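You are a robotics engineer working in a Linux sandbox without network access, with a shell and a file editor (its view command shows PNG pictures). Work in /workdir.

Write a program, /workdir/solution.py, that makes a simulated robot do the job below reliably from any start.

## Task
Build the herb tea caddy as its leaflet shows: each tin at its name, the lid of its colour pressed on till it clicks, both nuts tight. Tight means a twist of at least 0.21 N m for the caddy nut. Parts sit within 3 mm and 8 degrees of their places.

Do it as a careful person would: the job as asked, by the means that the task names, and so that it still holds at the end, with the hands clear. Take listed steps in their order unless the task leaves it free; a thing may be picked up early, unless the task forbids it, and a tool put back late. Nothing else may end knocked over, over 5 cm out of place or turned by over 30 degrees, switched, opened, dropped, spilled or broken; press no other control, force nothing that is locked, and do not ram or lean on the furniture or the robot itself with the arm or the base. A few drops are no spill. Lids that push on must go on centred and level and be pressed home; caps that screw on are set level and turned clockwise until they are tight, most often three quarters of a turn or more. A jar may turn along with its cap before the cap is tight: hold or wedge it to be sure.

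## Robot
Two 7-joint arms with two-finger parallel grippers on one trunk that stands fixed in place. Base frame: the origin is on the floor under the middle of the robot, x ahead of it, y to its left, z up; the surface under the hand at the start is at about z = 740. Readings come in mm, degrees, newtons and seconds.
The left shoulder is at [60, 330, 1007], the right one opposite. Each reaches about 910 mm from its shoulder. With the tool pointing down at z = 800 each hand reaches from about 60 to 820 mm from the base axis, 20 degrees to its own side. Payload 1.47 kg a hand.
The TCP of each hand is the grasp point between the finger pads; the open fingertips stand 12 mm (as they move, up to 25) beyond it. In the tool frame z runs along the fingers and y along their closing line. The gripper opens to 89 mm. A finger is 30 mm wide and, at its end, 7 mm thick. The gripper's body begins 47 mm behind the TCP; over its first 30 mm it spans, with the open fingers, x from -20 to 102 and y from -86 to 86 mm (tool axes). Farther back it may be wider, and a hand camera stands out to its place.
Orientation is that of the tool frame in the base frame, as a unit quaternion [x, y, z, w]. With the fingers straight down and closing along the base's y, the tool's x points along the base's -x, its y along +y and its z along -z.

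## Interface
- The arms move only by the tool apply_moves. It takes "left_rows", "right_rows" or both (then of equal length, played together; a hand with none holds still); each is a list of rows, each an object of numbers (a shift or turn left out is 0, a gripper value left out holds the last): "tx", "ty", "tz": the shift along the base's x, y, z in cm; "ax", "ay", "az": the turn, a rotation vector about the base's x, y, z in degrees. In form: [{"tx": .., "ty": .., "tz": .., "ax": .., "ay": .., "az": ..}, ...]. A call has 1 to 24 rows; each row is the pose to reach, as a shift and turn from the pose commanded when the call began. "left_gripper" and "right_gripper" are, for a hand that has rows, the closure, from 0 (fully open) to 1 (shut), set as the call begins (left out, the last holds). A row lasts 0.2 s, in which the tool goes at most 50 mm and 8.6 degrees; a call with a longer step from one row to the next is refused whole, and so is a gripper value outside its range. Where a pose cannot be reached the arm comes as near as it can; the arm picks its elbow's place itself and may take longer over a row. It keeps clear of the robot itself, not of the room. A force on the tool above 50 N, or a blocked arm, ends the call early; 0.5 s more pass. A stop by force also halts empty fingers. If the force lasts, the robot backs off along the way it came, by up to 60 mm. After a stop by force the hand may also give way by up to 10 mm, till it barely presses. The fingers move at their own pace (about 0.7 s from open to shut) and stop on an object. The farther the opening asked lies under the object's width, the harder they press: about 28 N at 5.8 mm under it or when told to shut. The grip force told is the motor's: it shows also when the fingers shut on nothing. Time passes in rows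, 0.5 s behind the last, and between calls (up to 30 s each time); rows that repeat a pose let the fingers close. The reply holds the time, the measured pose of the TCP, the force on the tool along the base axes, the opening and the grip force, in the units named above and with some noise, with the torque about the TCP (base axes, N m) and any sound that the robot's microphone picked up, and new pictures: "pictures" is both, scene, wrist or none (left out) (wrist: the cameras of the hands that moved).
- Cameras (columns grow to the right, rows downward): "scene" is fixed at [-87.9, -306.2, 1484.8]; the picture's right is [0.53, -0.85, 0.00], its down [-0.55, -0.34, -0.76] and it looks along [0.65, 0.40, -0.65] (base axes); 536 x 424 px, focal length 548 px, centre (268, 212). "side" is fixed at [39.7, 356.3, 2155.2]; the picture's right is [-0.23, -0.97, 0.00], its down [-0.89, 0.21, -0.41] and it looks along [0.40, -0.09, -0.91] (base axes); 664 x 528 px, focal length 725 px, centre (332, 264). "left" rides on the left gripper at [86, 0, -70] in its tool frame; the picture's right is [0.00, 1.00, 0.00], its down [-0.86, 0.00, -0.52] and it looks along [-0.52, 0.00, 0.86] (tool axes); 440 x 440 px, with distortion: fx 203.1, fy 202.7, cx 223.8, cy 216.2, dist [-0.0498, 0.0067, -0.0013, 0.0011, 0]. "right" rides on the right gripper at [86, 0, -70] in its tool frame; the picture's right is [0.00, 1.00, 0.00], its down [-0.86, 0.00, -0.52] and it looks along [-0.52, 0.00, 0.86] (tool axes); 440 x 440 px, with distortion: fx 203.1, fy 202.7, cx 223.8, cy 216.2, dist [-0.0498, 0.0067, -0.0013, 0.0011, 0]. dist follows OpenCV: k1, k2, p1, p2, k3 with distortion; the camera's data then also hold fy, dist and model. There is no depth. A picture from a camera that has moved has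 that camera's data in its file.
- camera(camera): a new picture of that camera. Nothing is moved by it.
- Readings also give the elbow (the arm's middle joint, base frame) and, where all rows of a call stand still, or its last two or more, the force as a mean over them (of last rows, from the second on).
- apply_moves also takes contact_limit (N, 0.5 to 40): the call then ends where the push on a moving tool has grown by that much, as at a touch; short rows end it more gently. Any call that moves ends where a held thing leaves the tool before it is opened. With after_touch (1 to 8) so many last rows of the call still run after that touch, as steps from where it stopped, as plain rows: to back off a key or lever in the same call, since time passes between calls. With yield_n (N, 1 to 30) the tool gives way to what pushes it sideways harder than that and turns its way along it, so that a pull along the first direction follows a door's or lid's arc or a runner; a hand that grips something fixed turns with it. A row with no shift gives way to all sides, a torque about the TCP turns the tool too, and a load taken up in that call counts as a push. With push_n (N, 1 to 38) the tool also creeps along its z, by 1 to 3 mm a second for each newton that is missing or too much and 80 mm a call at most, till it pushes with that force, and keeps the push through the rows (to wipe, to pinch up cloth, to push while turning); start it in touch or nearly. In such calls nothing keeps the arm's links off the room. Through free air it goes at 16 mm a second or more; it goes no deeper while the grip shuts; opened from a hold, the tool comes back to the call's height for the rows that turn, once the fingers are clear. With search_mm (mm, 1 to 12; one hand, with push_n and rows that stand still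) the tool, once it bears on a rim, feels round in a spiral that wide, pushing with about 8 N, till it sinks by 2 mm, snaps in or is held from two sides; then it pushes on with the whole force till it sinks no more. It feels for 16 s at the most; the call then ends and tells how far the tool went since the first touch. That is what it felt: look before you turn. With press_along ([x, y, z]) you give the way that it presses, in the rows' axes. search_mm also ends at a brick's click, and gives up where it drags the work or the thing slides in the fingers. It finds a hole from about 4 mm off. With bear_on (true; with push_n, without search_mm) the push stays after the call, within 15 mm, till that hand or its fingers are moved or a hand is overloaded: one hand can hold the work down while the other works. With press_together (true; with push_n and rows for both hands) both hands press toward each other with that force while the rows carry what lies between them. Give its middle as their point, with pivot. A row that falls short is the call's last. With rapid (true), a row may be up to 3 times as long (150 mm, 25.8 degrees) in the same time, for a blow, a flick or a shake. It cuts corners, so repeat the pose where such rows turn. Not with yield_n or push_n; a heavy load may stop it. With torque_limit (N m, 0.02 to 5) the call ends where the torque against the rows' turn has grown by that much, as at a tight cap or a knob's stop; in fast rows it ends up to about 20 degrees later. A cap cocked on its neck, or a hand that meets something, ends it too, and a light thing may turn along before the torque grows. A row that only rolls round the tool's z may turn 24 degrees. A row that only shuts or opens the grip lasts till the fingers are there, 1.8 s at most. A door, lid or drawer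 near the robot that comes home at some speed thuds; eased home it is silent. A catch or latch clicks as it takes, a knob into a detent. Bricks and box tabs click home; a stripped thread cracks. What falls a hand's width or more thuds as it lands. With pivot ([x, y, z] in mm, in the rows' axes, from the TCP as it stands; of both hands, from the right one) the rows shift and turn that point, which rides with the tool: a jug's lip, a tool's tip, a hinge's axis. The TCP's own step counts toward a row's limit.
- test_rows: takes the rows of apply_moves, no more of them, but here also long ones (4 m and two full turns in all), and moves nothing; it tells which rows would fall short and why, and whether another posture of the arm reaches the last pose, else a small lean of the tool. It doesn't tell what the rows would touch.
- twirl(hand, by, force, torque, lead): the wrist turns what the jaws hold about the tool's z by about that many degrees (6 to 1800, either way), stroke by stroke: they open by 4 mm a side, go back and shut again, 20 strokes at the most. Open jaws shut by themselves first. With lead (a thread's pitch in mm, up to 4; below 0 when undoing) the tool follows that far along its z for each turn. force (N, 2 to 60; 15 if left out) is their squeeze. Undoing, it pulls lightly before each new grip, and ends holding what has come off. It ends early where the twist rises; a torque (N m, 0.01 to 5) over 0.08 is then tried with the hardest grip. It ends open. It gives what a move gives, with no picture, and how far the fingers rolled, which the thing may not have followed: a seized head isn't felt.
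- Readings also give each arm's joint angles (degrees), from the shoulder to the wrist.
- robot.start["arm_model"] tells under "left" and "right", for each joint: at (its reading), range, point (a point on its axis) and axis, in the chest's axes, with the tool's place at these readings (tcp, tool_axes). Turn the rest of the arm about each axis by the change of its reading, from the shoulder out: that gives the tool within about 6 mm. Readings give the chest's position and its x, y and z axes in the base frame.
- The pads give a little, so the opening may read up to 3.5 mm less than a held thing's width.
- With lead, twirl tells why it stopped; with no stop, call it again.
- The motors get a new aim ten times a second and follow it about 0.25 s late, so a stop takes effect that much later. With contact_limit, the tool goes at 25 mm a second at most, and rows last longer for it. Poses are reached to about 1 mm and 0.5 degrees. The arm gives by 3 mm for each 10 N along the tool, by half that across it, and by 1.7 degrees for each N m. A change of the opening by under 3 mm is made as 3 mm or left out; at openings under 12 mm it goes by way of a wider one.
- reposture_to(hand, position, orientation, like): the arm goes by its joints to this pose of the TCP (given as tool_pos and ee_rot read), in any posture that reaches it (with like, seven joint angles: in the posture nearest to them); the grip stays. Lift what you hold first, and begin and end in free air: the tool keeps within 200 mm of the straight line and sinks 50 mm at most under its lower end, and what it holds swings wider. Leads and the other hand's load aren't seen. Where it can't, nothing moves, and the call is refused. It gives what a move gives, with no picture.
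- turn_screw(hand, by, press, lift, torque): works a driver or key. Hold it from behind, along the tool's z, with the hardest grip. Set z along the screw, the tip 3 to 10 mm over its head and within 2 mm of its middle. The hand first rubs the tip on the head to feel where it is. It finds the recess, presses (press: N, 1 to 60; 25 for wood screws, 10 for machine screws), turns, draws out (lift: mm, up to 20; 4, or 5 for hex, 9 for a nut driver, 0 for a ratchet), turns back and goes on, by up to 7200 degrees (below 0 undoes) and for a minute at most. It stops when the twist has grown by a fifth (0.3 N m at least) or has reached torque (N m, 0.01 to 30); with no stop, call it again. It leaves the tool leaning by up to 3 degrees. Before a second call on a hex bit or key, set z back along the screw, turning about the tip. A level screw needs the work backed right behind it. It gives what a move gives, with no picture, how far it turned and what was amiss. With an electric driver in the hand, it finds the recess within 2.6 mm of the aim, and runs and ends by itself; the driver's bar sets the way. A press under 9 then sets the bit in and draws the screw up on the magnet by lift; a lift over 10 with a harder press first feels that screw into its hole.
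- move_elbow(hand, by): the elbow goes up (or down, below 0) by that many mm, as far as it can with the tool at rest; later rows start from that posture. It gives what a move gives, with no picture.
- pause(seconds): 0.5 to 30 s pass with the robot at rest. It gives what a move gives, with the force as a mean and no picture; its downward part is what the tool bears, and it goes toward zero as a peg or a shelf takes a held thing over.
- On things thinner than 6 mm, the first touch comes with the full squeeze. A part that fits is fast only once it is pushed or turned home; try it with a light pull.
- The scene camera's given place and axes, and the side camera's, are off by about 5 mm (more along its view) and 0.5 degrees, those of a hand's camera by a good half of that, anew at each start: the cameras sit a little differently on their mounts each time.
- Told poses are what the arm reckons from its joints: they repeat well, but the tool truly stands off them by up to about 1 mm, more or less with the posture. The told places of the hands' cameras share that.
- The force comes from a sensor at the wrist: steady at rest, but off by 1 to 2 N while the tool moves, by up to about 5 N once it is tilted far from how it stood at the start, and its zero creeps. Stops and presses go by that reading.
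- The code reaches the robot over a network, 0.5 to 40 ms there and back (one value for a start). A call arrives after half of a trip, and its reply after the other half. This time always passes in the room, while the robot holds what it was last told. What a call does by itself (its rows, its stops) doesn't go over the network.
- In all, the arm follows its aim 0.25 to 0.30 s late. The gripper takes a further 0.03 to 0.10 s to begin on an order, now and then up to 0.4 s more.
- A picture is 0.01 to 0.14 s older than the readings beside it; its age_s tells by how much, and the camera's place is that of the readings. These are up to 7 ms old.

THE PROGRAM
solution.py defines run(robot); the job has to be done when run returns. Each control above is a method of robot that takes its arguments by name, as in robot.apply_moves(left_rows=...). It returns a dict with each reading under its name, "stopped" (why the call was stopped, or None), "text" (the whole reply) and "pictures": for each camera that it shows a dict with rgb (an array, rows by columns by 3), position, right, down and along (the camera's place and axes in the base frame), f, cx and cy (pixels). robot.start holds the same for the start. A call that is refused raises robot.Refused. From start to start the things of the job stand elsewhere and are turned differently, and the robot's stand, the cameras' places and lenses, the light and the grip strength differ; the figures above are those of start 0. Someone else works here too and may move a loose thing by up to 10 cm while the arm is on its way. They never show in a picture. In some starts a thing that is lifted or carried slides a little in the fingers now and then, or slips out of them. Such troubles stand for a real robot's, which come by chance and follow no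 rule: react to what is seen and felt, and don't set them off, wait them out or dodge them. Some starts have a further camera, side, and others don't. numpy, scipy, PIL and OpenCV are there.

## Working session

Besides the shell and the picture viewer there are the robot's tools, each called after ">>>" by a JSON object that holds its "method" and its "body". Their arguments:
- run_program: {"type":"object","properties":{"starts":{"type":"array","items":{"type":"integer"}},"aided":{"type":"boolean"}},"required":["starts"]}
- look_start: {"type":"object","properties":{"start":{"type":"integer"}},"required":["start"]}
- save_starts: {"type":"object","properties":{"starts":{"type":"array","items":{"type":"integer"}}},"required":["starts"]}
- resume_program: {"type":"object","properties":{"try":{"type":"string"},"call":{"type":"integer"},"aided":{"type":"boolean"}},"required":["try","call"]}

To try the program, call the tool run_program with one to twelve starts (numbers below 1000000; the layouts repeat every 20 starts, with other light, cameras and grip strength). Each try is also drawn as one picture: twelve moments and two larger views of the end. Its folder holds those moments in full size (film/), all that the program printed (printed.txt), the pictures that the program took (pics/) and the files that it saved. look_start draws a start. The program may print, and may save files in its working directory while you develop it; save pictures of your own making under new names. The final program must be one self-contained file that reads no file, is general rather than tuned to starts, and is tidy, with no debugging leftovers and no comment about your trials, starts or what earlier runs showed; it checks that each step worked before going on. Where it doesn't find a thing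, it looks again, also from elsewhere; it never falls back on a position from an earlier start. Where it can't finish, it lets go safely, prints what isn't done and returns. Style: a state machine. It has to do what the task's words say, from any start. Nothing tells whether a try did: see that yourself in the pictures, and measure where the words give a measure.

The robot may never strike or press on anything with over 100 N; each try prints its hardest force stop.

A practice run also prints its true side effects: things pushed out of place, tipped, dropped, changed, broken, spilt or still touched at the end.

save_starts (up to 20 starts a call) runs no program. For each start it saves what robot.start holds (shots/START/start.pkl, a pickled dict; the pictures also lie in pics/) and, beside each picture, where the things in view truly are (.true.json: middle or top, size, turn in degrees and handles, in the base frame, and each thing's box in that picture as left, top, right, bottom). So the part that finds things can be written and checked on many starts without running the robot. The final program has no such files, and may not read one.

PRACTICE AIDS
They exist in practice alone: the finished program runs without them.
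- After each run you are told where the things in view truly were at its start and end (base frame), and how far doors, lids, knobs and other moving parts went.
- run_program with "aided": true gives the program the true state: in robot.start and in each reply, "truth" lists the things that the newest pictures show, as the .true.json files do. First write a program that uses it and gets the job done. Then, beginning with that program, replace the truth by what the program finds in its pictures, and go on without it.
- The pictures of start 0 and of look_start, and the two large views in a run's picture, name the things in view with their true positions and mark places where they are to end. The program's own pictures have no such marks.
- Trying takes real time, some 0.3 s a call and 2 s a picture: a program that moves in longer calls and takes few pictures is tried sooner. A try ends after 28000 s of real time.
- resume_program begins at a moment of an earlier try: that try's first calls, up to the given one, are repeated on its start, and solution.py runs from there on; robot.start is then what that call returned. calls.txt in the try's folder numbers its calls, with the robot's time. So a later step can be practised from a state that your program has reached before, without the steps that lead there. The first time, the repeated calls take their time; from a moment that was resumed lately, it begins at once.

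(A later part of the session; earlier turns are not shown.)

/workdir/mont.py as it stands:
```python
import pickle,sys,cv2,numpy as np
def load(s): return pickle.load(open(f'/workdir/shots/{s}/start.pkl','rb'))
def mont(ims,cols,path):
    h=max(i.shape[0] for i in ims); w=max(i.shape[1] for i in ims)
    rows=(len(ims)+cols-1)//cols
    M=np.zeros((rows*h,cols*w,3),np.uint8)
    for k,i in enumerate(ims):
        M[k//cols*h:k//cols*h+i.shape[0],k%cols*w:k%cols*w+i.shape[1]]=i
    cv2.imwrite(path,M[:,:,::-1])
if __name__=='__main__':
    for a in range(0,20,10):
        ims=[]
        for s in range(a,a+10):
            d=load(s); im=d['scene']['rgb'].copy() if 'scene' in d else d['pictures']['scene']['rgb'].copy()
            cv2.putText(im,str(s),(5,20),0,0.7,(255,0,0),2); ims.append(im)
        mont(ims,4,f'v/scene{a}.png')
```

```bash
cd /workdir; python3 -c "
from mont import *
for s in range(20):
    d=load(s); p=d['pictures'];print(s,list(p), d['left_tool_pos'],d['right_tool_pos'],d['chest position'],p['scene']['position'],p['scene']['f'],p['left']['f'],p['left']['rgb'].shape)
d=load(0)
cv2.imwrite('v/a.png',cv2.resize(d['pictures']['side']['rgb'][50:220,190:430,::-1],None,fx=5,fy=5,interpolation=cv2.INTER_CUBIC))
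import json,glob
T={}
for s in range(20):
    th={}
    for f in glob.glob(f'shots/{s}/pics/*.true.json'):
        for t in json.load(open(f))['things']:
            th[(t['name'],tuple(t['centre']))]=t
    T[s]=list(th.values())
pickle.dump(T,open('truth.pkl','wb'))
names=sorted({t['name'] for s in T for t in T[s]})
for n in names:
    print(n)
    for s in T:
        for t in T[s]:
            if t['name']==n: print('  ',s,t['centre'],t['yaw'],t['tilt'],t['foot_top_z'],t['size'] if s==0 else '', {k:v for k,v in t.items() if k not in ('name','centre','yaw','tilt','foot_top_z','size','box')} or '')
"
```

```text
0 ['scene', 'right', 'left', 'side'] [465.4, 246.1, 1021.9] [424.1, -183.5, 1057.3] [-0.2, 0.1, 1007.1] [ -87.9 -306.2 1484.8] 548.3 203.1 (440, 440, 3)
1 ['scene', 'right', 'left', 'side'] [368.5, 132.4, 1088.4] [435.2, -157.4, 1016.0] [0.0, -0.0, 1007.0] [ 183.9  860.6 1518. ] 457.0 203.1 (440, 440, 3)
2 ['scene', 'right', 'left', 'side'] [381.6, 88.9, 1092.1] [500.1, -277.9, 1002.9] [-0.0, -0.1, 1006.9] [ 153.4 1147.  1642.1] 582.5 203.1 (440, 440, 3)
3 ['scene', 'right', 'left', 'side'] [346.2, 182.9, 1102.6] [440.0, -145.3, 997.8] [-0.0, 0.0, 1006.9] [  61.   879.5 1512.6] 528.1 203.1 (440, 440, 3)
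4 ['scene', 'right', 'left', 'side'] [415.3, 204.1, 1040.6] [369.2, -130.0, 1097.6] [0.0, -0.1, 1007.0] [ 432.1 -543.2 1476.1] 453.4 203.1 (440, 440, 3)
5 ['scene', 'right', 'left', 'side'] [348.0, 179.9, 1104.1] [436.9, -153.1, 1037.0] [0.1, 0.1, 1007.1] [  -8.2 1557.3 1809.3] 582.5 203.1 (440, 440, 3)
6 ['scene', 'right', 'left', 'side'] [437.5, 152.4, 1016.1] [437.9, -229.8, 1099.1] [-0.0, -0.0, 1007.0] [ 952.2 -372.6 1639.5] 475.3 203.1 (440, 440, 3)
7 ['scene', 'right', 'left', 'side'] [375.3, 271.2, 1077.9] [382.1, -86.2, 1079.4] [-0.1, -0.3, 1006.9] [ 302.7 1040.6 1459.7] 460.4 203.1 (440, 440, 3)
8 ['scene', 'right', 'left', 'side'] [489.7, 214.6, 995.7] [517.8, -327.7, 997.3] [0.0, -0.0, 1006.9] [  13.4 -326.7 1612.6] 541.5 203.1 (440, 440, 3)
9 ['scene', 'right', 'left', 'side'] [441.2, 139.2, 1013.3] [378.7, -265.3, 1081.8] [0.0, -0.1, 1007.0] [ 352.5 -464.8 1726.2] 499.8 203.1 (440, 440, 3)
10 ['scene', 'right', 'left', 'side'] [429.2, 173.7, 1069.8] [480.5, -128.2, 1059.7] [-0.1, 0.1, 1007.1] [ 126.6  936.2 1520.2] 461.5 203.1 (440, 440, 3)
11 ['scene', 'right', 'left', 'side'] [420.6, 194.1, 1065.5] [431.6, -166.9, 1050.8] [0.1, 0.1, 1007.0] [ 114.5  924.  1476.6] 479.7 203.1 (440, 440, 3)
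12 ['scene', 'right', 'left', 'side'] [425.1, 183.0, 1056.6] [374.7, -113.8, 1097.6] [-0.0, -0.0, 1007.0] [ 272.8 1169.7 1804.3] 582.5 203.1 (440, 440, 3)
13 ['scene', 'right', 'left', 'side'] [408.2, 217.1, 1081.2] [429.1, -175.3, 1046.0] [0.1, -0.2, 1007.0] [-114.5 1556.  1767. ] 582.5 203.1 (440, 440, 3)
14 ['scene', 'right', 'left', 'side'] [456.5, 207.7, 997.1] [364.9, -141.6, 1079.5] [-0.0, -0.1, 1006.8] [ 846.7 -495.1 1552.2] 430.8 203.1 (440, 440, 3)
15 ['scene', 'right', 'left', 'side'] [376.9, 104.2, 1070.2] [514.5, -330.7, 1029.7] [0.0, -0.0, 1006.9] [ 821.   814.9 1593.1] 374.5 203.1 (440, 440, 3)
16 ['scene', 'right', 'left', 'side'] [430.4, 169.2, 1068.6] [430.3, -171.0, 1050.2] [0.0, 0.1, 1007.1] [ 452.7 -538.6 1544.3] 454.7 203.1 (440, 440, 3)
17 ['scene', 'right', 'left', 'side'] [423.3, 186.9, 1050.2] [437.2, -152.5, 997.8] [-0.0, -0.1, 1006.9] [ 309.  899. 1617.] 403.0 203.1 (440, 440, 3)
18 ['scene', 'right', 'left', 'side'] [454.1, 281.2, 1028.8] [455.3, -83.0, 1020.5] [0.0, -0.0, 1007.0] [ 856.7 -386.9 1559.7] 451.2 203.1 (440, 440, 3)
19 ['scene', 'right', 'left', 'side'] [411.1, 213.0, 1022.7] [414.4, -204.8, 1065.0] [-0.1, -0.0, 1007.1] [ 156.5 1190.  1663.9] 582.5 203.1 (440, 440, 3)
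aniseed tin
   0 [620.0, -254.0, 770.0] -97.0 0 [740.0, 800.0] [46.0, 46.0, 60.0] 
   1 [642.0, -215.0, 779.0] -60.0 0 [749.0, 809.0]  
   2 [693.0, -305.0, 779.0] 36.0 0 [749.0, 809.0]  
   3 [623.0, -160.0, 779.0] 176.0 0 [749.0, 809.0]  
   4 [623.0, -132.0, 779.0] -90.0 0 [749.0, 809.0]  
   5 [623.0, -213.0, 779.0] -91.0 0 [749.0, 809.0]  
   6 [667.0, -270.0, 763.0] -179.0 90 [732.0, 794.0]  
   7 [673.0, -82.0, 779.0] -90.0 0 [749.0, 809.0]  
   8 [611.0, -262.0, 779.0] 170.0 0 [749.0, 809.0]  
   9 [676.0, -291.0, 779.0] -88.0 0 [749.0, 809.0]  
   10 [673.0, -132.0, 779.0] -90.0 0 [749.0, 809.0]  
   11 [679.0, -241.0, 763.0] 179.0 90 [732.0, 794.0]  
   12 [676.0, -183.0, 779.0] -85.0 0 [749.0, 809.0]  
   13 [673.0, -182.0, 779.0] -90.0 0 [749.0, 809.0]  
   14 [636.0, -275.0, 763.0] -180.0 90 [736.0, 789.0]  
   15 [622.0, -281.0, 779.0] -90.0 0 [749.0, 809.0]  
   16 [673.0, -182.0, 779.0] -90.0 0 [749.0, 809.0]  
   17 [633.0, -169.0, 779.0] 46.0 0 [749.0, 809.0]  
   18 [622.0, -183.0, 763.0] 1.0 90 [730.0, 795.0]  
   19 [629.0, -273.0, 763.0] -179.0 90 [732.0, 794.0]  
blue tin lid
   0 [543.0, -182.0, 756.0] -90.0 0 [749.0, 763.0] [49.0, 49.0, 14.0] 
   1 [544.0, -257.0, 747.0] 5.0 0 [740.0, 754.0]  
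   2 [582.0, -336.0, 754.0] 85.0 19 [739.0, 769.0]  
   3 [546.0, -226.0, 756.0] 155.0 0 [749.0, 763.0]  
   4 [545.0, -165.0, 756.0] -143.0 0 [749.0, 763.0]  
   5 [553.0, -218.0, 756.0] -104.0 0 [749.0, 763.0]  
   6 [593.0, -182.0, 756.0] -90.0 0 [749.0, 763.0]  
   7 [551.0, -164.0, 747.0] 97.0 0 [740.0, 754.0]  
   8 [543.0, -232.0, 756.0] -90.0 0 [749.0, 763.0]  
   9 [645.0, -394.0, 747.0] -70.0 0 [740.0, 754.0]  
   10 [570.0, -211.0, 747.0] 178.0 0 [740.0, 754.0]  
   11 [596.0, -182.0, 756.0] -104.0 0 [749.0, 763.0]  
   12 [596.0, -190.0, 756.0] -85.0 0 [749.0, 763.0]  
   13 [631.0, -260.0, 747.0] 178.0 0 [740.0, 754.0]  
   14 [588.0, -170.0, 756.0] 175.0 0 [749.0, 763.0]  
   15 [552.0, -355.0, 747.0] 111.0 0 [740.0, 754.0]  
   16 [584.0, -257.0, 747.0] 80.0 0 [740.0, 754.0]  
   17 [538.0, -241.0, 753.0] -18.0 16 [738.0, 768.0]  
   18 [543.0, -82.0, 756.0] -90.0 0 [749.0, 763.0]  
   19 [588.0, -166.0, 756.0] -3.0 0 [749.0, 763.0]  
caddy handle
   0 [751.0, 571.0, 786.0] -114.0 2 [740.0, 832.0] [272.0, 32.0, 82.0] 
   1 [702.0, 517.0, 790.0] -88.0 0 [749.0, 831.0]  
   2 [789.0, 494.0, 781.0] -48.0 0 [740.0, 822.0]  
   3 [722.0, 578.0, 781.0] 114.0 0 [740.0, 822.0]  
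   4 [713.0, 624.0, 786.0] -75.0 2 [740.0, 832.0]  
   5 [698.0, 509.0, 790.0] -90.0 0 [749.0, 831.0]  
   6 [755.0, 587.0, 786.0] -70.0 2 [740.0, 832.0]  
   7 [716.0, 630.0, 790.0] 94.0 0 [749.0, 831.0]  
   8 [703.0, 546.0, 786.0] 92.0 2 [740.0, 832.0]  
   9 [768.0, 356.0, 786.0] -97.0 2 [740.0, 832.0]  
   10 [770.0, 646.0, 786.0] 114.0 2 [740.0, 832.0]  
   11 [725.0, 590.0, 790.0] -99.0 0 [749.0, 831.0]  
   12 [751.0, 551.0, 790.0] -97.0 0 [749.0, 831.0]  
   13 [781.0, 591.0, 786.0] -49.0 2 [740.0, 832.0]  
   14 [705.0, 510.0, 790.0] -90.0 0 [749.0, 831.0]  
   15 [715.0, 513.0, 786.0] -109.0 2 [740.0, 832.0]  
   16 [628.0, 563.0, 786.0] 92.0 2 [740.0, 832.0]  
   17 [697.0, 593.0, 786.0] 73.0 2 [740.0, 832.0]  
   18 [705.0, 610.0, 790.0] -90.0 0 [749.0, 831.0]  
   19 [702.0, 505.0, 790.0] -91.0 0 [749.0, 831.0]  
chamomile tin
   0 [705.0, -182.0, 779.0] -90.0 0 [749.0, 809.0] [46.0, 46.0, 60.0] 
   1 [730.0, -195.0, 779.0] -49.0 0 [749.0, 809.0]  
   2 [779.0, -295.0, 779.0] 134.0 0 [749.0, 809.0]  
   3 [767.0, -189.0, 774.0] -6.0 14 [739.0, 810.0]  
   4 [705.0, -132.0, 779.0] -90.0 0 [749.0, 809.0]  
   5 [786.0, -178.0, 763.0] -84.0 90 [736.0, 789.0]  
   6 [830.0, -181.0, 770.0] -95.0 0 [740.0, 800.0]  
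   7 [757.0, -92.0, 779.0] 96.0 0 [749.0, 809.0]  
   8 [705.0, -232.0, 779.0] -90.0 0 [749.0, 809.0]  
   9 [758.0, -288.0, 779.0] -88.0 0 [749.0, 809.0]  
   10 [776.0, -143.0, 779.0] -13.0 0 [749.0, 809.0]  
   11 [793.0, -147.0, 779.0] 19.0 0 [749.0, 809.0]  
   12 [824.0, -181.0, 770.0] 65.0 0 [740.0, 800.0]  
   13 [785.0, -194.0, 779.0] 102.0 0 [749.0, 809.0]  
   14 [861.0, -132.0, 770.0] 57.0 0 [740.0, 800.0]  
   15 [704.0, -280.0, 779.0] -90.0 0 [749.0, 809.0]  
   16 [778.0, -198.0, 779.0] -95.0 0 [749.0, 809.0]  
   17 [736.0, -187.0, 779.0] -25.0 0 [749.0, 809.0]  
   18 [705.0, -82.0, 779.0] -90.0 0 [749.0, 809.0]  
   19 [705.0, -182.0, 779.0] -90.0 0 [749.0, 809.0]  
cross divider
   0 [626.0, 596.0, 767.0] -89.0 0 [749.0, 786.0] [119.0, 8.0, 37.0] 
   0 [628.0, 452.0, 767.0] -89.0 0 [749.0, 786.0] [119.0, 8.0, 37.0] 
   1 [615.0, 585.0, 767.0] -88.0 0 [749.0, 786.0]  
   1 [620.0, 441.0, 767.0] -88.0 0 [749.0, 786.0]  
   2 [670.0, 482.0, 767.0] -90.0 0 [749.0, 786.0]  
   2 [670.0, 338.0, 767.0] -90.0 0 [749.0, 786.0]  
   3 [611.0, 580.0, 767.0] -91.0 0 [749.0, 786.0]  
   3 [609.0, 436.0, 767.0] -91.0 0 [749.0, 786.0]  
   4 [621.0, 634.0, 767.0] -92.0 0 [749.0, 786.0]  
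   4 [617.0, 490.0, 767.0] -92.0 0 [749.0, 786.0]  
   5 [613.0, 581.0, 767.0] -90.0 0 [749.0, 786.0]  
   5 [612.0, 437.0, 767.0] -90.0 0 [749.0, 786.0]  
   6 [670.0, 582.0, 767.0] -90.0 0 [749.0, 786.0]  
   6 [670.0, 438.0, 767.0] -90.0 0 [749.0, 786.0]  
   7 [669.0, 677.0, 767.0] -92.0 0 [749.0, 786.0]  
   7 [663.0, 533.0, 767.0] -92.0 0 [749.0, 786.0]  
   8 [620.0, 532.0, 767.0] -90.0 0 [749.0, 786.0]  
   8 [620.0, 388.0, 767.0] -90.0 0 [749.0, 786.0]  
   9 [670.0, 482.0, 767.0] -90.0 0 [749.0, 786.0]  
   9 [670.0, 338.0, 767.0] -90.0 0 [749.0, 786.0]  
   10 [675.0, 645.0, 767.0] -89.0 0 [749.0, 786.0]  
   10 [677.0, 501.0, 767.0] -89.0 0 [749.0, 786.0]  
   11 [664.0, 640.0, 767.0] -92.0 0 [749.0, 786.0]  
   11 [659.0, 496.0, 767.0] -92.0 0 [749.0, 786.0]  
   12 [666.0, 584.0, 767.0] -92.0 0 [749.0, 786.0]  
   12 [661.0, 440.0, 767.0] -92.0 0 [749.0, 786.0]  
   13 [663.0, 593.0, 767.0] -88.0 0 [749.0, 786.0]  
   13 [668.0, 449.0, 767.0] -88.0 0 [749.0, 786.0]  
   14 [620.0, 582.0, 767.0] -90.0 0 [749.0, 786.0]  
   14 [620.0, 438.0, 767.0] -90.0 0 [749.0, 786.0]  
   15 [620.0, 482.0, 767.0] -90.0 0 [749.0, 786.0]  
   15 [620.0, 338.0, 767.0] -90.0 0 [749.0, 786.0]  
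   16 [669.0, 586.0, 767.0] -89.0 0 [749.0, 786.0]  
   16 [672.0, 442.0, 767.0] -89.0 0 [749.0, 786.0]  
   17 [620.0, 582.0, 767.0] -90.0 0 [749.0, 786.0]  
   17 [620.0, 438.0, 767.0] -90.0 0 [749.0, 786.0]  
   18 [620.0, 682.0, 767.0] -90.0 0 [749.0, 786.0]  
   18 [620.0, 538.0, 767.0] -90.0 0 [749.0, 786.0]  
   19 [618.0, 578.0, 767.0] -91.0 0 [749.0, 786.0]  
   19 [617.0, 434.0, 767.0] -91.0 0 [749.0, 786.0]  
green tin lid
   0 [465.0, -100.0, 756.0] -90.0 0 [749.0, 763.0] [49.0, 49.0, 14.0] 
   1 [465.0, -100.0, 756.0] -90.0 0 [749.0, 763.0]  
   2 [515.0, -200.0, 756.0] -90.0 0 [749.0, 763.0]  
   3 [465.0, -131.0, 756.0] 22.0 0 [749.0, 763.0]  
   4 [465.0, -50.0, 756.0] -90.0 0 [749.0, 763.0]  
   5 [465.0, -100.0, 756.0] -90.0 0 [749.0, 763.0]  
   6 [515.0, -100.0, 756.0] -90.0 0 [749.0, 763.0]  
   7 [515.0, 0.0, 756.0] -90.0 0 [749.0, 763.0]  
   8 [465.0, -150.0, 756.0] -90.0 0 [749.0, 763.0]  
   9 [515.0, -215.0, 756.0] -88.0 0 [749.0, 763.0]  
   10 [515.0, -50.0, 756.0] -90.0 0 [749.0, 763.0]  
   11 [518.0, -55.0, 756.0] -89.0 0 [749.0, 763.0]  
   12 [511.0, -115.0, 756.0] -85.0 0 [749.0, 763.0]  
   13 [515.0, -100.0, 756.0] -90.0 0 [749.0, 763.0]  
   14 [465.0, -100.0, 756.0] -90.0 0 [749.0, 763.0]  
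   15 [464.0, -199.0, 756.0] -90.0 0 [749.0, 763.0]  
   16 [515.0, -100.0, 756.0] -90.0 0 [749.0, 763.0]  
   17 [465.0, -100.0, 756.0] -90.0 0 [749.0, 763.0]  
   18 [465.0, 0.0, 756.0] -90.0 0 [749.0, 763.0]  
   19 [476.0, -87.0, 756.0] 89.0 0 [749.0, 763.0]  
guayusa tin
   0 [623.0, -100.0, 779.0] -90.0 0 [749.0, 809.0] [46.0, 46.0, 60.0] 
   1 [623.0, -100.0, 779.0] -90.0 0 [749.0, 809.0]  
   2 [682.0, -225.0, 779.0] -144.0 0 [749.0, 809.0]  
   3 [623.0, -100.0, 779.0] -90.0 0 [749.0, 809.0]  
   4 [623.0, -50.0, 779.0] -90.0 0 [749.0, 809.0]  
   5 [623.0, -100.0, 779.0] -90.0 0 [749.0, 809.0]  
   6 [663.0, -111.0, 779.0] -135.0 0 [749.0, 809.0]  
   7 [673.0, 0.0, 779.0] -90.0 0 [749.0, 809.0]  
   8 [617.0, -187.0, 779.0] -173.0 0 [749.0, 809.0]  
   9 [673.0, -209.0, 779.0] -88.0 0 [749.0, 809.0]  
   10 [659.0, -43.0, 779.0] 167.0 0 [749.0, 809.0]  
   11 [676.0, -52.0, 779.0] -89.0 0 [749.0, 809.0]  
   12 [669.0, -101.0, 779.0] -85.0 0 [749.0, 809.0]  
   13 [673.0, -100.0, 779.0] -90.0 0 [749.0, 809.0]  
   14 [623.0, -100.0, 779.0] -90.0 0 [749.0, 809.0]  
   15 [622.0, -199.0, 779.0] -90.0 0 [749.0, 809.0]  
   16 [673.0, -100.0, 779.0] -90.0 0 [749.0, 809.0]  
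   17 [610.0, -83.0, 779.0] 165.0 0 [749.0, 809.0]  
   18 [623.0, 0.0, 779.0] -90.0 0 [749.0, 809.0]  
   19 [623.0, -100.0, 779.0] -90.0 0 [749.0, 809.0]  
herb caddy box
   0 [554.0, 237.0, 774.0] 18.0 0 [740.0, 809.0] [272.0, 148.0, 69.0] 
   1 [559.0, 239.0, 774.0] -166.0 0 [740.0, 809.0]  
   2 [630.0, 116.0, 774.0] 15.0 0 [740.0, 809.0]  
   3 [557.0, 243.0, 774.0] 169.0 0 [740.0, 809.0]  
   4 [553.0, 211.0, 774.0] 171.0 0 [740.0, 809.0]  
   5 [575.0, 186.0, 774.0] 153.0 0 [740.0, 809.0]  
   6 [612.0, 166.0, 774.0] -15.0 0 [740.0, 809.0]  
   7 [623.0, 293.0, 774.0] -89.0 0 [740.0, 809.0]  
   8 [557.0, 171.0, 774.0] -20.0 0 [740.0, 809.0]  
   9 [624.0, 82.0, 774.0] -23.0 0 [740.0, 809.0]  
   10 [630.0, 233.0, 774.0] -27.0 0 [740.0, 809.0]  
   11 [609.0, 261.0, 774.0] -167.0 0 [740.0, 809.0]  
   12 [635.0, 218.0, 774.0] 153.0 0 [740.0, 809.0]  
   13 [635.0, 193.0, 774.0] 12.0 0 [740.0, 809.0]  
   14 [518.0, 206.0, 774.0] 93.0 0 [740.0, 809.0]  
   15 [559.0, 102.0, 774.0] 74.0 0 [740.0, 809.0]  
   16 [628.0, 204.0, 774.0] -91.0 0 [740.0, 809.0]  
   17 [521.0, 200.0, 774.0] -124.0 0 [740.0, 809.0]  
   18 [584.0, 327.0, 774.0] -17.0 0 [740.0, 809.0]  
   19 [597.0, 201.0, 774.0] -90.0 0 [740.0, 809.0]  
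horchata tin
   0 [695.0, -31.0, 779.0] 87.0 0 [749.0, 809.0] [46.0, 46.0, 60.0] 
   1 [688.0, -40.0, 779.0] -163.0 0 [749.0, 809.0]  
   2 [755.0, -118.0, 779.0] -90.0 0 [749.0, 809.0]  
   3 [728.0, 16.0, 779.0] 92.0 0 [749.0, 809.0]  
   4 [705.0, 32.0, 779.0] -90.0 0 [749.0, 809.0]  
   5 [705.0, -18.0, 779.0] -90.0 0 [749.0, 809.0]  
   6 [755.0, -18.0, 779.0] -90.0 0 [749.0, 809.0]  
   7 [775.0, 100.0, 779.0] -81.0 0 [749.0, 809.0]  
   8 [691.0, -47.0, 779.0] 18.0 0 [749.0, 809.0]  
   9 [752.0, -124.0, 779.0] -88.0 0 [749.0, 809.0]  
   10 [755.0, 32.0, 779.0] -90.0 0 [749.0, 809.0]  
   11 [743.0, 40.0, 779.0] 14.0 0 [749.0, 809.0]  
   12 [743.0, -12.0, 779.0] -85.0 0 [749.0, 809.0]  
   13 [760.0, 12.0, 779.0] 142.0 0 [749.0, 809.0]  
   14 [705.0, -18.0, 779.0] -90.0 0 [749.0, 809.0]  
   15 [703.0, -116.0, 779.0] -90.0 0 [749.0, 809.0]  
   16 [745.0, -19.0, 779.0] -164.0 0 [749.0, 809.0]  
   17 [713.0, 13.0, 779.0] 156.0 0 [749.0, 809.0]  
   18 [705.0, 82.0, 779.0] -90.0 0 [749.0, 809.0]  
   19 [705.0, -18.0, 779.0] -90.0 0 [749.0, 809.0]  
long divider
   0 [547.0, 523.0, 767.0] -89.0 0 [749.0, 786.0] [179.0, 8.0, 37.0] 
   1 [537.0, 510.0, 767.0] -88.0 0 [749.0, 786.0]  
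   2 [590.0, 410.0, 767.0] -90.0 0 [749.0, 786.0]  
   3 [530.0, 509.0, 767.0] -91.0 0 [749.0, 786.0]  
   4 [539.0, 565.0, 767.0] -92.0 0 [749.0, 786.0]  
   5 [533.0, 510.0, 767.0] -90.0 0 [749.0, 786.0]  
   6 [590.0, 510.0, 767.0] -90.0 0 [749.0, 786.0]  
   7 [586.0, 608.0, 767.0] -92.0 0 [749.0, 786.0]  
   8 [540.0, 460.0, 767.0] -90.0 0 [749.0, 786.0]  
   9 [590.0, 410.0, 767.0] -90.0 0 [749.0, 786.0]  
   10 [596.0, 572.0, 767.0] -89.0 0 [749.0, 786.0]  
   11 [582.0, 571.0, 767.0] -92.0 0 [749.0, 786.0]  
   12 [584.0, 515.0, 767.0] -92.0 0 [749.0, 786.0]  
   13 [585.0, 519.0, 767.0] -88.0 0 [749.0, 786.0]  
   14 [540.0, 510.0, 767.0] -90.0 0 [749.0, 786.0]  
   15 [540.0, 410.0, 767.0] -90.0 0 [749.0, 786.0]  
   16 [591.0, 512.0, 767.0] -89.0 0 [749.0, 786.0]  
   17 [540.0, 510.0, 767.0] -90.0 0 [749.0, 786.0]  
   18 [540.0, 610.0, 767.0] -90.0 0 [749.0, 786.0]  
   19 [537.0, 506.0, 767.0] -91.0 0 [749.0, 786.0]  
mint tin
   0 [769.0, -91.0, 774.0] 3.0 14 [739.0, 809.0] [46.0, 46.0, 60.0] 
   1 [783.0, -93.0, 770.0] 167.0 0 [740.0, 800.0]  
   2 [816.0, -189.0, 774.0] -44.0 15 [737.0, 812.0]  
   3 [762.0, -96.0, 775.0] -127.0 18 [737.0, 814.0]  
   4 [779.0, -67.0, 770.0] -38.0 0 [740.0, 800.0]  
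   5 [737.0, -103.0, 779.0] -134.0 0 [749.0, 809.0]  
   6 [834.0, -60.0, 770.0] 107.0 0 [740.0, 800.0]  
   7 [818.0, 4.0, 770.0] 64.0 0 [740.0, 800.0]  
   8 [794.0, -174.0, 763.0] -99.0 90 [731.0, 796.0]  
   9 [785.0, -213.0, 779.0] -2.0 0 [749.0, 809.0]  
   10 [736.0, -57.0, 779.0] 173.0 0 [749.0, 809.0]  
   11 [787.0, -31.0, 779.0] -61.0 0 [749.0, 809.0]  
   12 [819.0, -102.0, 773.0] -126.0 10 [738.0, 809.0]  
   13 [767.0, -75.0, 779.0] 26.0 0 [749.0, 809.0]  
   14 [780.0, -124.0, 770.0] -164.0 0 [740.0, 800.0]  
   15 [704.0, -198.0, 779.0] -90.0 0 [749.0, 809.0]  
   16 [816.0, -101.0, 774.0] 24.0 15 [738.0, 811.0]  
   17 [730.0, -77.0, 779.0] -99.0 0 [749.0, 809.0]  
   18 [765.0, 9.0, 775.0] 28.0 16 [737.0, 812.0]  
   19 [767.0, -99.0, 774.0] -140.0 14 [737.0, 811.0]  
pink tin lid
   0 [465.0, -18.0, 756.0] -90.0 0 [749.0, 763.0] [49.0, 49.0, 14.0] 
   1 [465.0, -18.0, 756.0] -90.0 0 [749.0, 763.0]  
   2 [515.0, -118.0, 756.0] -90.0 0 [749.0, 763.0]  
   3 [465.0, -18.0, 756.0] -90.0 0 [749.0, 763.0]  
   4 [465.0, 32.0, 756.0] -90.0 0 [749.0, 763.0]  
   5 [465.0, -18.0, 756.0] -90.0 0 [749.0, 763.0]  
   6 [515.0, -18.0, 756.0] -90.0 0 [749.0, 763.0]  
   7 [515.0, 82.0, 756.0] -90.0 0 [749.0, 763.0]  
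   8 [465.0, -68.0, 756.0] -90.0 0 [749.0, 763.0]  
   9 [512.0, -133.0, 756.0] -88.0 0 [749.0, 763.0]  
   10 [515.0, 32.0, 756.0] -90.0 0 [749.0, 763.0]  
   11 [517.0, 27.0, 756.0] -89.0 0 [749.0, 763.0]  
   12 [516.0, -3.0, 756.0] -160.0 0 [749.0, 763.0]  
   13 [515.0, -18.0, 756.0] -90.0 0 [749.0, 763.0]  
   14 [462.0, 3.0, 756.0] 176.0 0 [749.0, 763.0]  
   15 [463.0, -117.0, 756.0] -90.0 0 [749.0, 763.0]  
   16 [515.0, -18.0, 756.0] -90.0 0 [749.0, 763.0]  
   17 [471.0, -6.0, 756.0] 110.0 0 [749.0, 763.0]  
   18 [465.0, 82.0, 756.0] -90.0 0 [749.0, 763.0]  
   19 [465.0, -18.0, 756.0] -90.0 0 [749.0, 763.0]  
purple tin lid
   0 [543.0, -100.0, 756.0] -90.0 0 [749.0, 763.0] [49.0, 49.0, 14.0] 
   1 [543.0, -100.0, 756.0] -90.0 0 [749.0, 763.0]  
   2 [593.0, -200.0, 756.0] -90.0 0 [749.0, 763.0]  
   3 [543.0, -100.0, 756.0] -90.0 0 [749.0, 763.0]  
   4 [545.0, -75.0, 756.0] -24.0 0 [749.0, 763.0]  
   5 [543.0, -100.0, 756.0] -90.0 0 [749.0, 763.0]  
   6 [593.0, -100.0, 756.0] -90.0 0 [749.0, 763.0]  
   7 [593.0, 0.0, 756.0] -90.0 0 [749.0, 763.0]  
   8 [543.0, -150.0, 756.0] -90.0 0 [749.0, 763.0]  
   9 [593.0, -212.0, 756.0] -88.0 0 [749.0, 763.0]  
   10 [593.0, -50.0, 756.0] -90.0 0 [749.0, 763.0]  
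   11 [596.0, -53.0, 756.0] -89.0 0 [749.0, 763.0]  
   12 [589.0, -108.0, 756.0] -85.0 0 [749.0, 763.0]  
   13 [593.0, -100.0, 756.0] -90.0 0 [749.0, 763.0]  
   14 [543.0, -100.0, 756.0] -90.0 0 [749.0, 763.0]  
   15 [542.0, -199.0, 756.0] -90.0 0 [749.0, 763.0]  
   16 [593.0, -100.0, 756.0] -90.0 0 [749.0, 763.0]  
   17 [543.0, -100.0, 756.0] -90.0 0 [749.0, 763.0]  
   18 [543.0, 0.0, 756.0] -90.0 0 [749.0, 763.0]  
   19 [543.0, -100.0, 756.0] -90.0 0 [749.0, 763.0]  
verbena tin
   0 [608.0, 13.0, 779.0] 14.0 0 [749.0, 809.0] [46.0, 46.0, 60.0] 
   1 [623.0, -18.0, 779.0] -90.0 0 [749.0, 809.0]  
   2 [673.0, -118.0, 779.0] -90.0 0 [749.0, 809.0]  
   3 [623.0, -18.0, 779.0] -90.0 0 [749.0, 809.0]  
   4 [627.0, 55.0, 779.0] 92.0 0 [749.0, 809.0]  
   5 [638.0, -5.0, 779.0] -60.0 0 [749.0, 809.0]  
   6 [685.0, -3.0, 779.0] 96.0 0 [749.0, 809.0]  
   7 [695.0, 80.0, 779.0] 166.0 0 [749.0, 809.0]  
   8 [623.0, -68.0, 779.0] -90.0 0 [749.0, 809.0]  
   9 [669.0, -100.0, 779.0] -116.0 0 [749.0, 809.0]  
   10 [687.0, 44.0, 779.0] 116.0 0 [749.0, 809.0]  
   11 [675.0, 30.0, 779.0] -89.0 0 [749.0, 809.0]  
   12 [661.0, -19.0, 779.0] -85.0 0 [749.0, 809.0]  
   13 [673.0, -18.0, 779.0] -90.0 0 [749.0, 809.0]  
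   14 [623.0, -18.0, 779.0] -90.0 0 [749.0, 809.0]  
   15 [621.0, -117.0, 779.0] -90.0 0 [749.0, 809.0]  
   16 [673.0, -18.0, 779.0] -90.0 0 [749.0, 809.0]  
   17 [623.0, -18.0, 779.0] -90.0 0 [749.0, 809.0]  
   18 [623.0, 82.0, 779.0] -90.0 0 [749.0, 809.0]  
   19 [623.0, -18.0, 779.0] -90.0 0 [749.0, 809.0]  
yellow tin lid
   0 [471.0, -243.0, 753.0] -107.0 15 [738.0, 767.0] [49.0, 49.0, 14.0] 
   1 [465.0, -243.0, 753.0] -74.0 15 [738.0, 767.0]  
   2 [468.0, -331.0, 752.0] 1.0 12 [738.0, 766.0]  
   3 [410.0, -222.0, 752.0] 58.0 12 [738.0, 766.0]  
   4 [421.0, -200.0, 751.0] -127.0 11 [739.0, 764.0]  
   5 [425.0, -243.0, 752.0] -64.0 12 [738.0, 766.0]  
   6 [515.0, -182.0, 756.0] -90.0 0 [749.0, 763.0]  
   7 [509.0, -71.0, 756.0] 160.0 0 [749.0, 763.0]  
   8 [445.0, -288.0, 753.0] -1.0 16 [739.0, 767.0]  
   9 [542.0, -277.0, 756.0] 3.0 0 [749.0, 763.0]  
   10 [499.0, -165.0, 756.0] 156.0 0 [749.0, 763.0]  
   11 [520.0, -192.0, 754.0] 177.0 18 [739.0, 769.0]  
   12 [529.0, -239.0, 756.0] 100.0 0 [749.0, 763.0]  
   13 [548.0, -208.0, 756.0] 46.0 0 [749.0, 763.0]  
   14 [491.0, -250.0, 752.0] -6.0 12 [739.0, 764.0]  
   15 [448.0, -347.0, 752.0] 61.0 13 [738.0, 766.0]  
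   16 [505.0, -225.0, 756.0] -171.0 0 [749.0, 763.0]  
   17 [423.0, -256.0, 747.0] -5.0 0 [740.0, 754.0]  
   18 [454.0, -151.0, 752.0] 11.0 12 [739.0, 765.0]  
   19 [438.0, -231.0, 753.0] 168.0 15 [738.0, 768.0]  
```

View /workdir/v/scene10.png

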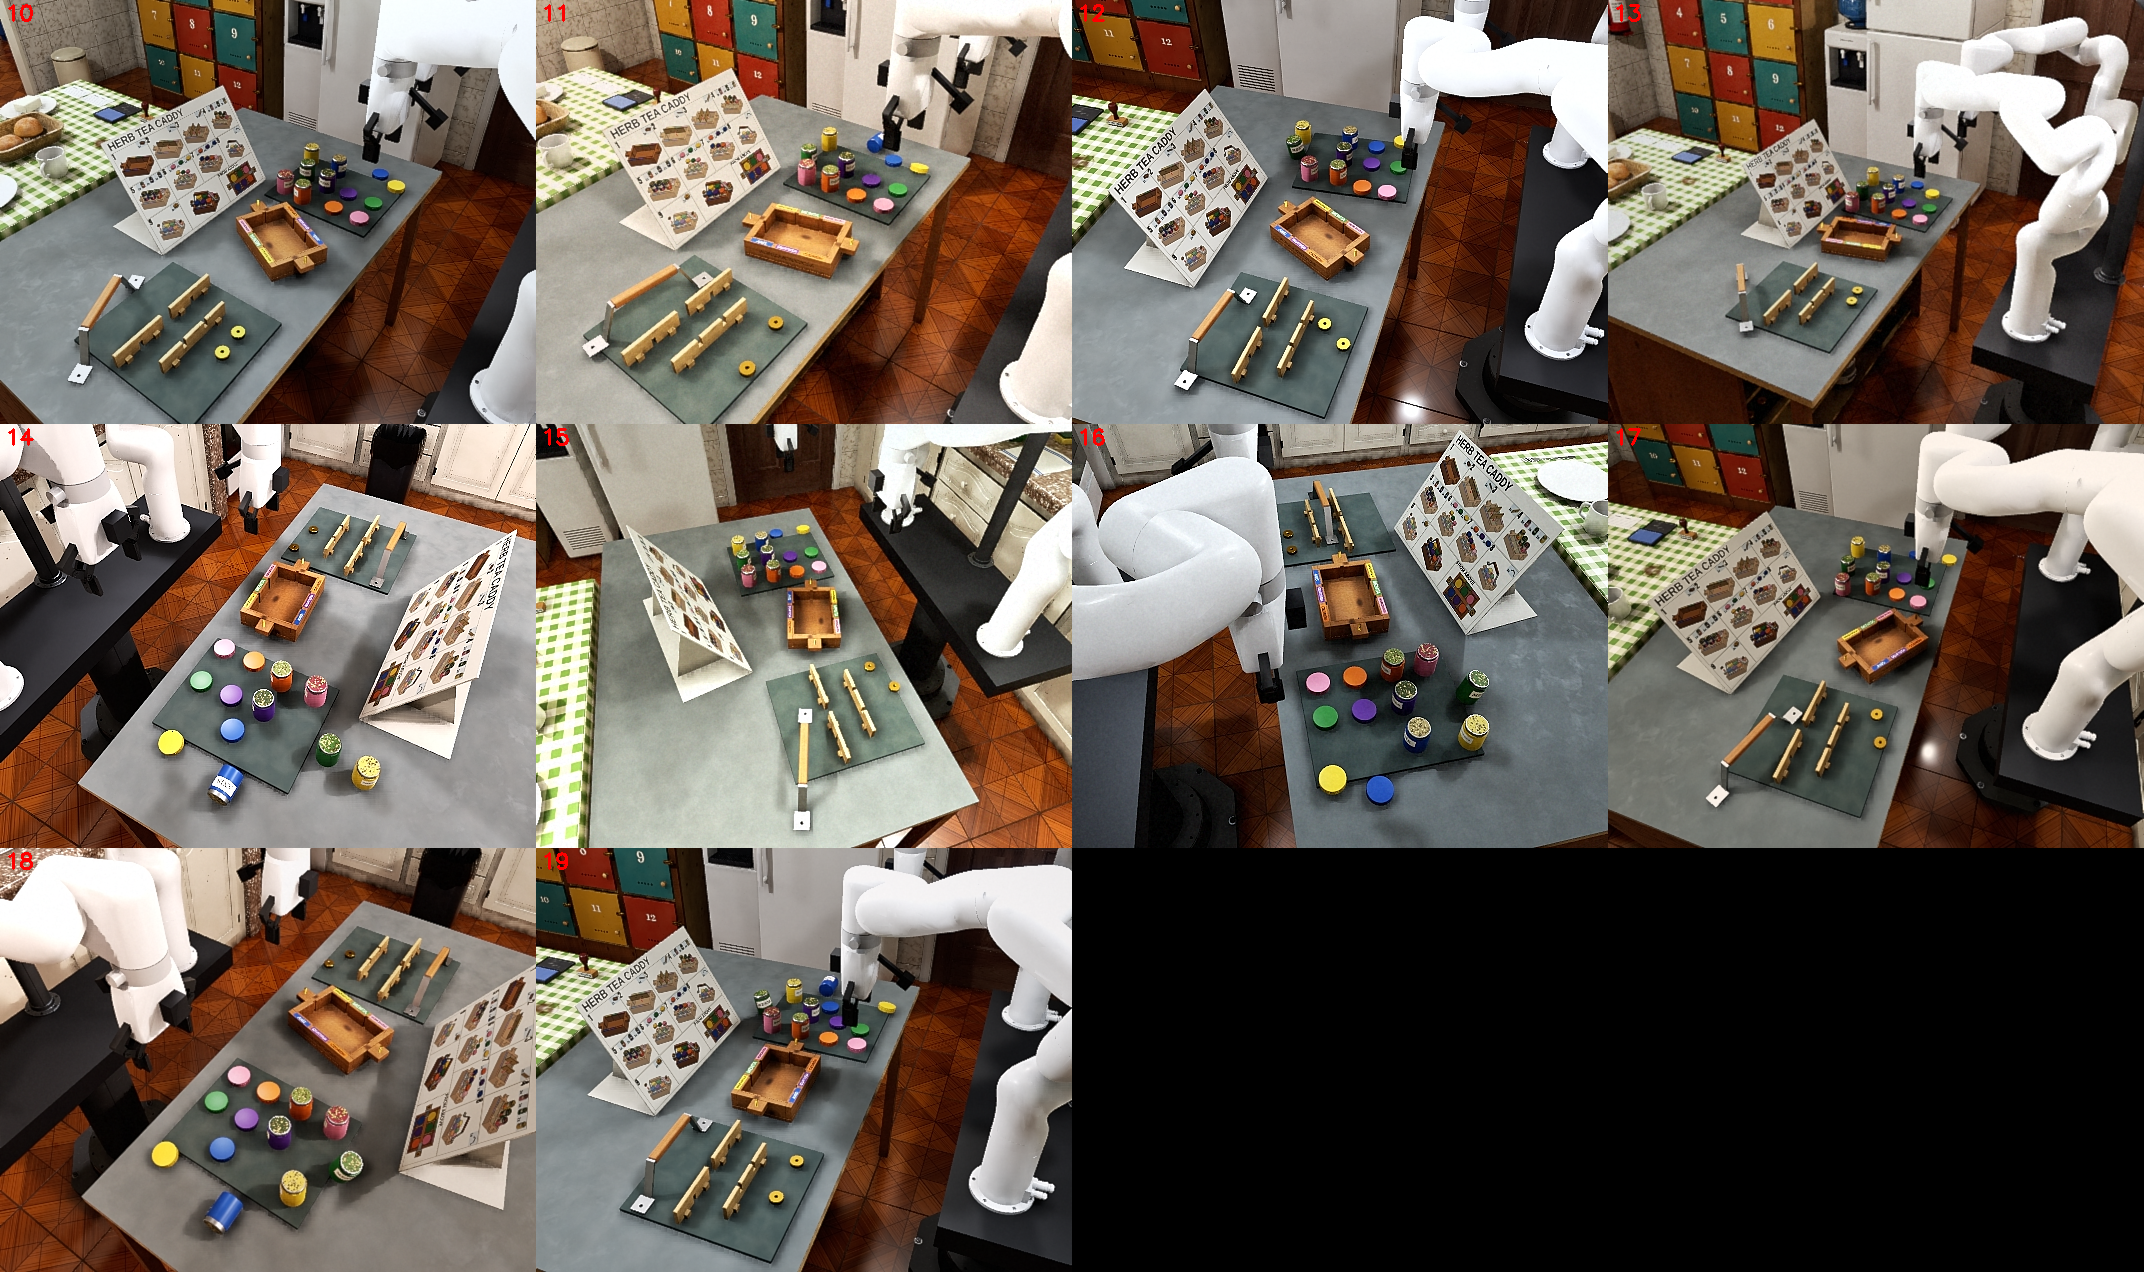

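View /workdir/v/a.png

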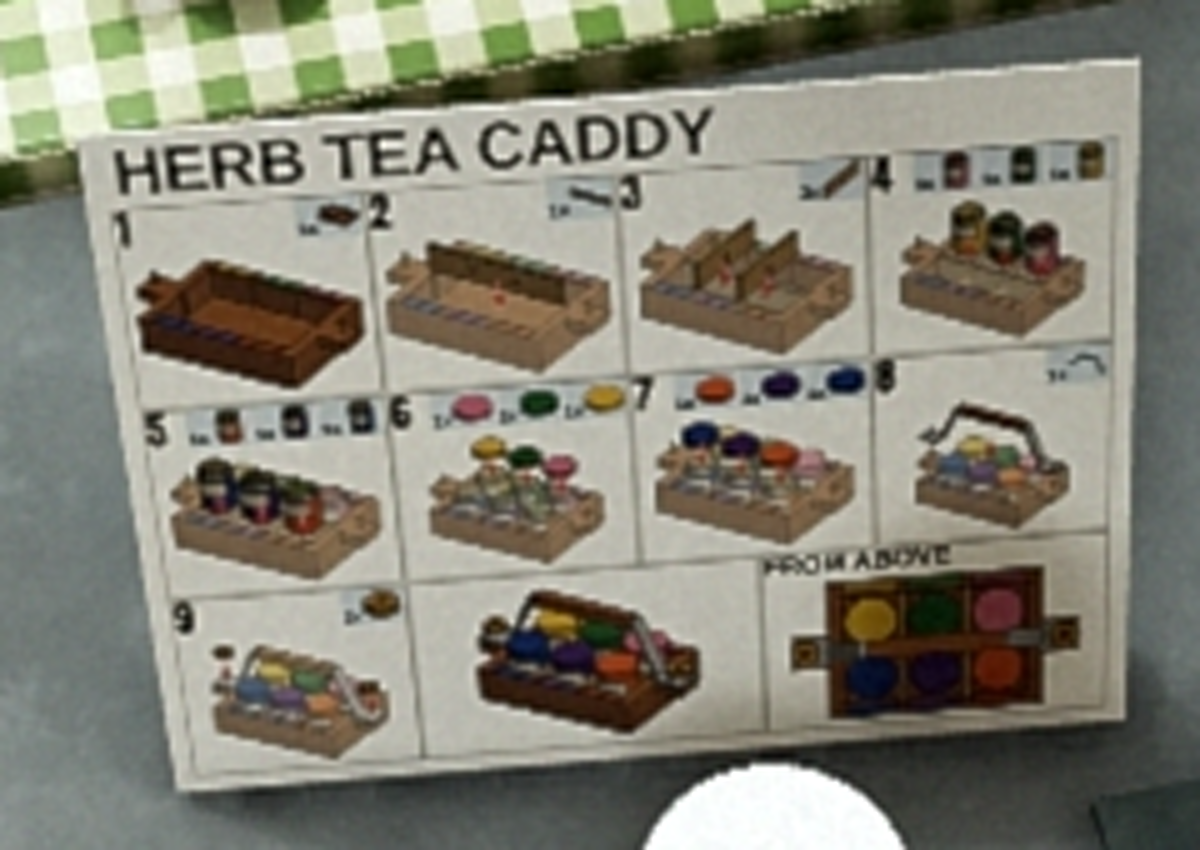

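```bash
cd /workdir; mkdir -p dev; cat > dev/xlib.py <<'E'
import numpy as np, pickle, cv2, math, time
from scipy.spatial.transform import Rotation as Rot
def Rz(a): return Rot.from_euler('z',a,degrees=True).as_matrix()
def Ry(a): return Rot.from_euler('y',a,degrees=True).as_matrix()
def Rx(a): return Rot.from_euler('x',a,degrees=True).as_matrix()
DOWN=np.diag([-1.,1,-1])
def ori(yaw=0,pitch=0,roll=0): return Rz(yaw)@Ry(-pitch)@Rx(roll)@DOWN
class X:
    def __init__(s,robot):
        s.r=robot; s.last=robot.start; s.shots=[]
        s.cmd={h:s.pose(h) for h in('left','right')}
    def pose(s,h):
        return np.array(s.last[h+'_tool_pos'],float),Rot.from_quat(s.last[h+'_ee_rot']).as_matrix()
    def go(s,h,p,R=None,grip=None,step=40,astep=8,hold=1,**kw):
        p0,R0=s.cmd[h]; p=np.array(p,float)
        if R is None: R=R0
        rv=Rot.from_matrix(R@R0.T).as_rotvec(degrees=True)
        n=max(1,math.ceil(np.linalg.norm(p-p0)/step),math.ceil(np.linalg.norm(rv)/astep))
        if n+hold>24:
            s.go(h,(p+p0)/2,Rot.from_rotvec(rv/2,degrees=True).as_matrix()@R0,grip,step,astep,0,**kw)
            return s.go(h,p,R,grip,step,astep,hold,**kw)
        rows=[]
        for k in list(range(1,n+1))+[n]*hold:
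            d=(p-p0)*k/n/10; a=rv*k/n
            rows.append(dict(tx=d[0],ty=d[1],tz=d[2],ax=a[0],ay=a[1],az=a[2]))
        a={h+'_rows':rows}
        if grip is not None: a[h+'_gripper']=grip
        s.last=s.r.apply_moves(**a,**kw)
        s.cmd[h]=(p,R)
        q,Q=s.pose(h)
        if s.last['stopped'] or kw.get('push_n'): s.cmd[h]=(q,Q)
        print('go',h,np.round(p,1),'err',np.round(q-p,1),np.round(Rot.from_matrix(Q@R.T).as_rotvec(degrees=True),1),'F',s.last[h+'_force'],'gap',s.last[h+'_finger_gap'],s.last[h+'_finger_force'],'q',s.last[h+'_joint angles'],s.last['stopped'] or '')
        return s.last
    def shot(s,h,tag=''):
        r=s.r.camera(camera=h); pic=dict(r['pictures'][h])
        if h in('left','right'): pic['tool']=s.pose(h); pic['gap']=s.last[h+'_finger_gap']
        pic['tag']=tag; pic['cam']=h; pic['truth']=r.get('truth'); s.shots.append(pic); return pic
    def save(s): pickle.dump(s.shots,open('shots.pkl','wb'))
E
cat > dev/e1.py <<'E'
def run(robot):
    x=X(robot)
    print(robot.start.keys())
    x.go('left',[560,237,900],ori(18)); print(x.last['text']); x.shot('left','box')
    x.go('left',[590,250,850],ori(18)); x.shot('left','box')
    x.go('left',[560,237,850],ori(18)); x.shot('left','box')
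    x.go('left',[500,220,850],ori(18)); x.shot('left','box')
    x.go('left',[650,270,850],ori(18)); x.shot('left','box')
    x.go('left',[545,260,850],ori(108)); x.shot('left','box')
    x.go('left',[565,200,850],ori(108)); x.shot('left','box')
    x.go('left',[565,400,900],ori(54))
    x.go('left',[540,523,830],ori(0)); x.shot('left','long')
    x.go('left',[470,523,800],ori(0)); x.shot('left','nuts')
    x.go('left',[470,523,850],ori(0))
    x.go('left',[630,452,830],ori(0)); x.shot('left','cross')
    x.go('left',[630,500,900],ori(0))
    x.go('left',[720,571,880],ori(-20)); x.shot('left','handle')
    x.go('left',[560,523,900],ori(0))
    x.go('left',[560,523,830],ori(90)); x.shot('left','long')
    x.go('left',[560,523,950],ori(0))
    x.go('right',[480,-100,830],ori(0)); x.shot('right','lids')
    x.go('right',[480,-100,900],ori(0))
    x.go('right',[640,-100,870],ori(0)); x.shot('right','tins')
    x.go('right',[640,-200,870],ori(0)); x.shot('right','tins')
    x.go('right',[500,-200,950],ori(0))
    x.go('left',[700,240,950],ori(0,25)); x.shot('left','leaflet')
    x.save()
E
cat dev/xlib.py dev/e1.py > solution.py
```

```text
(no output)
```

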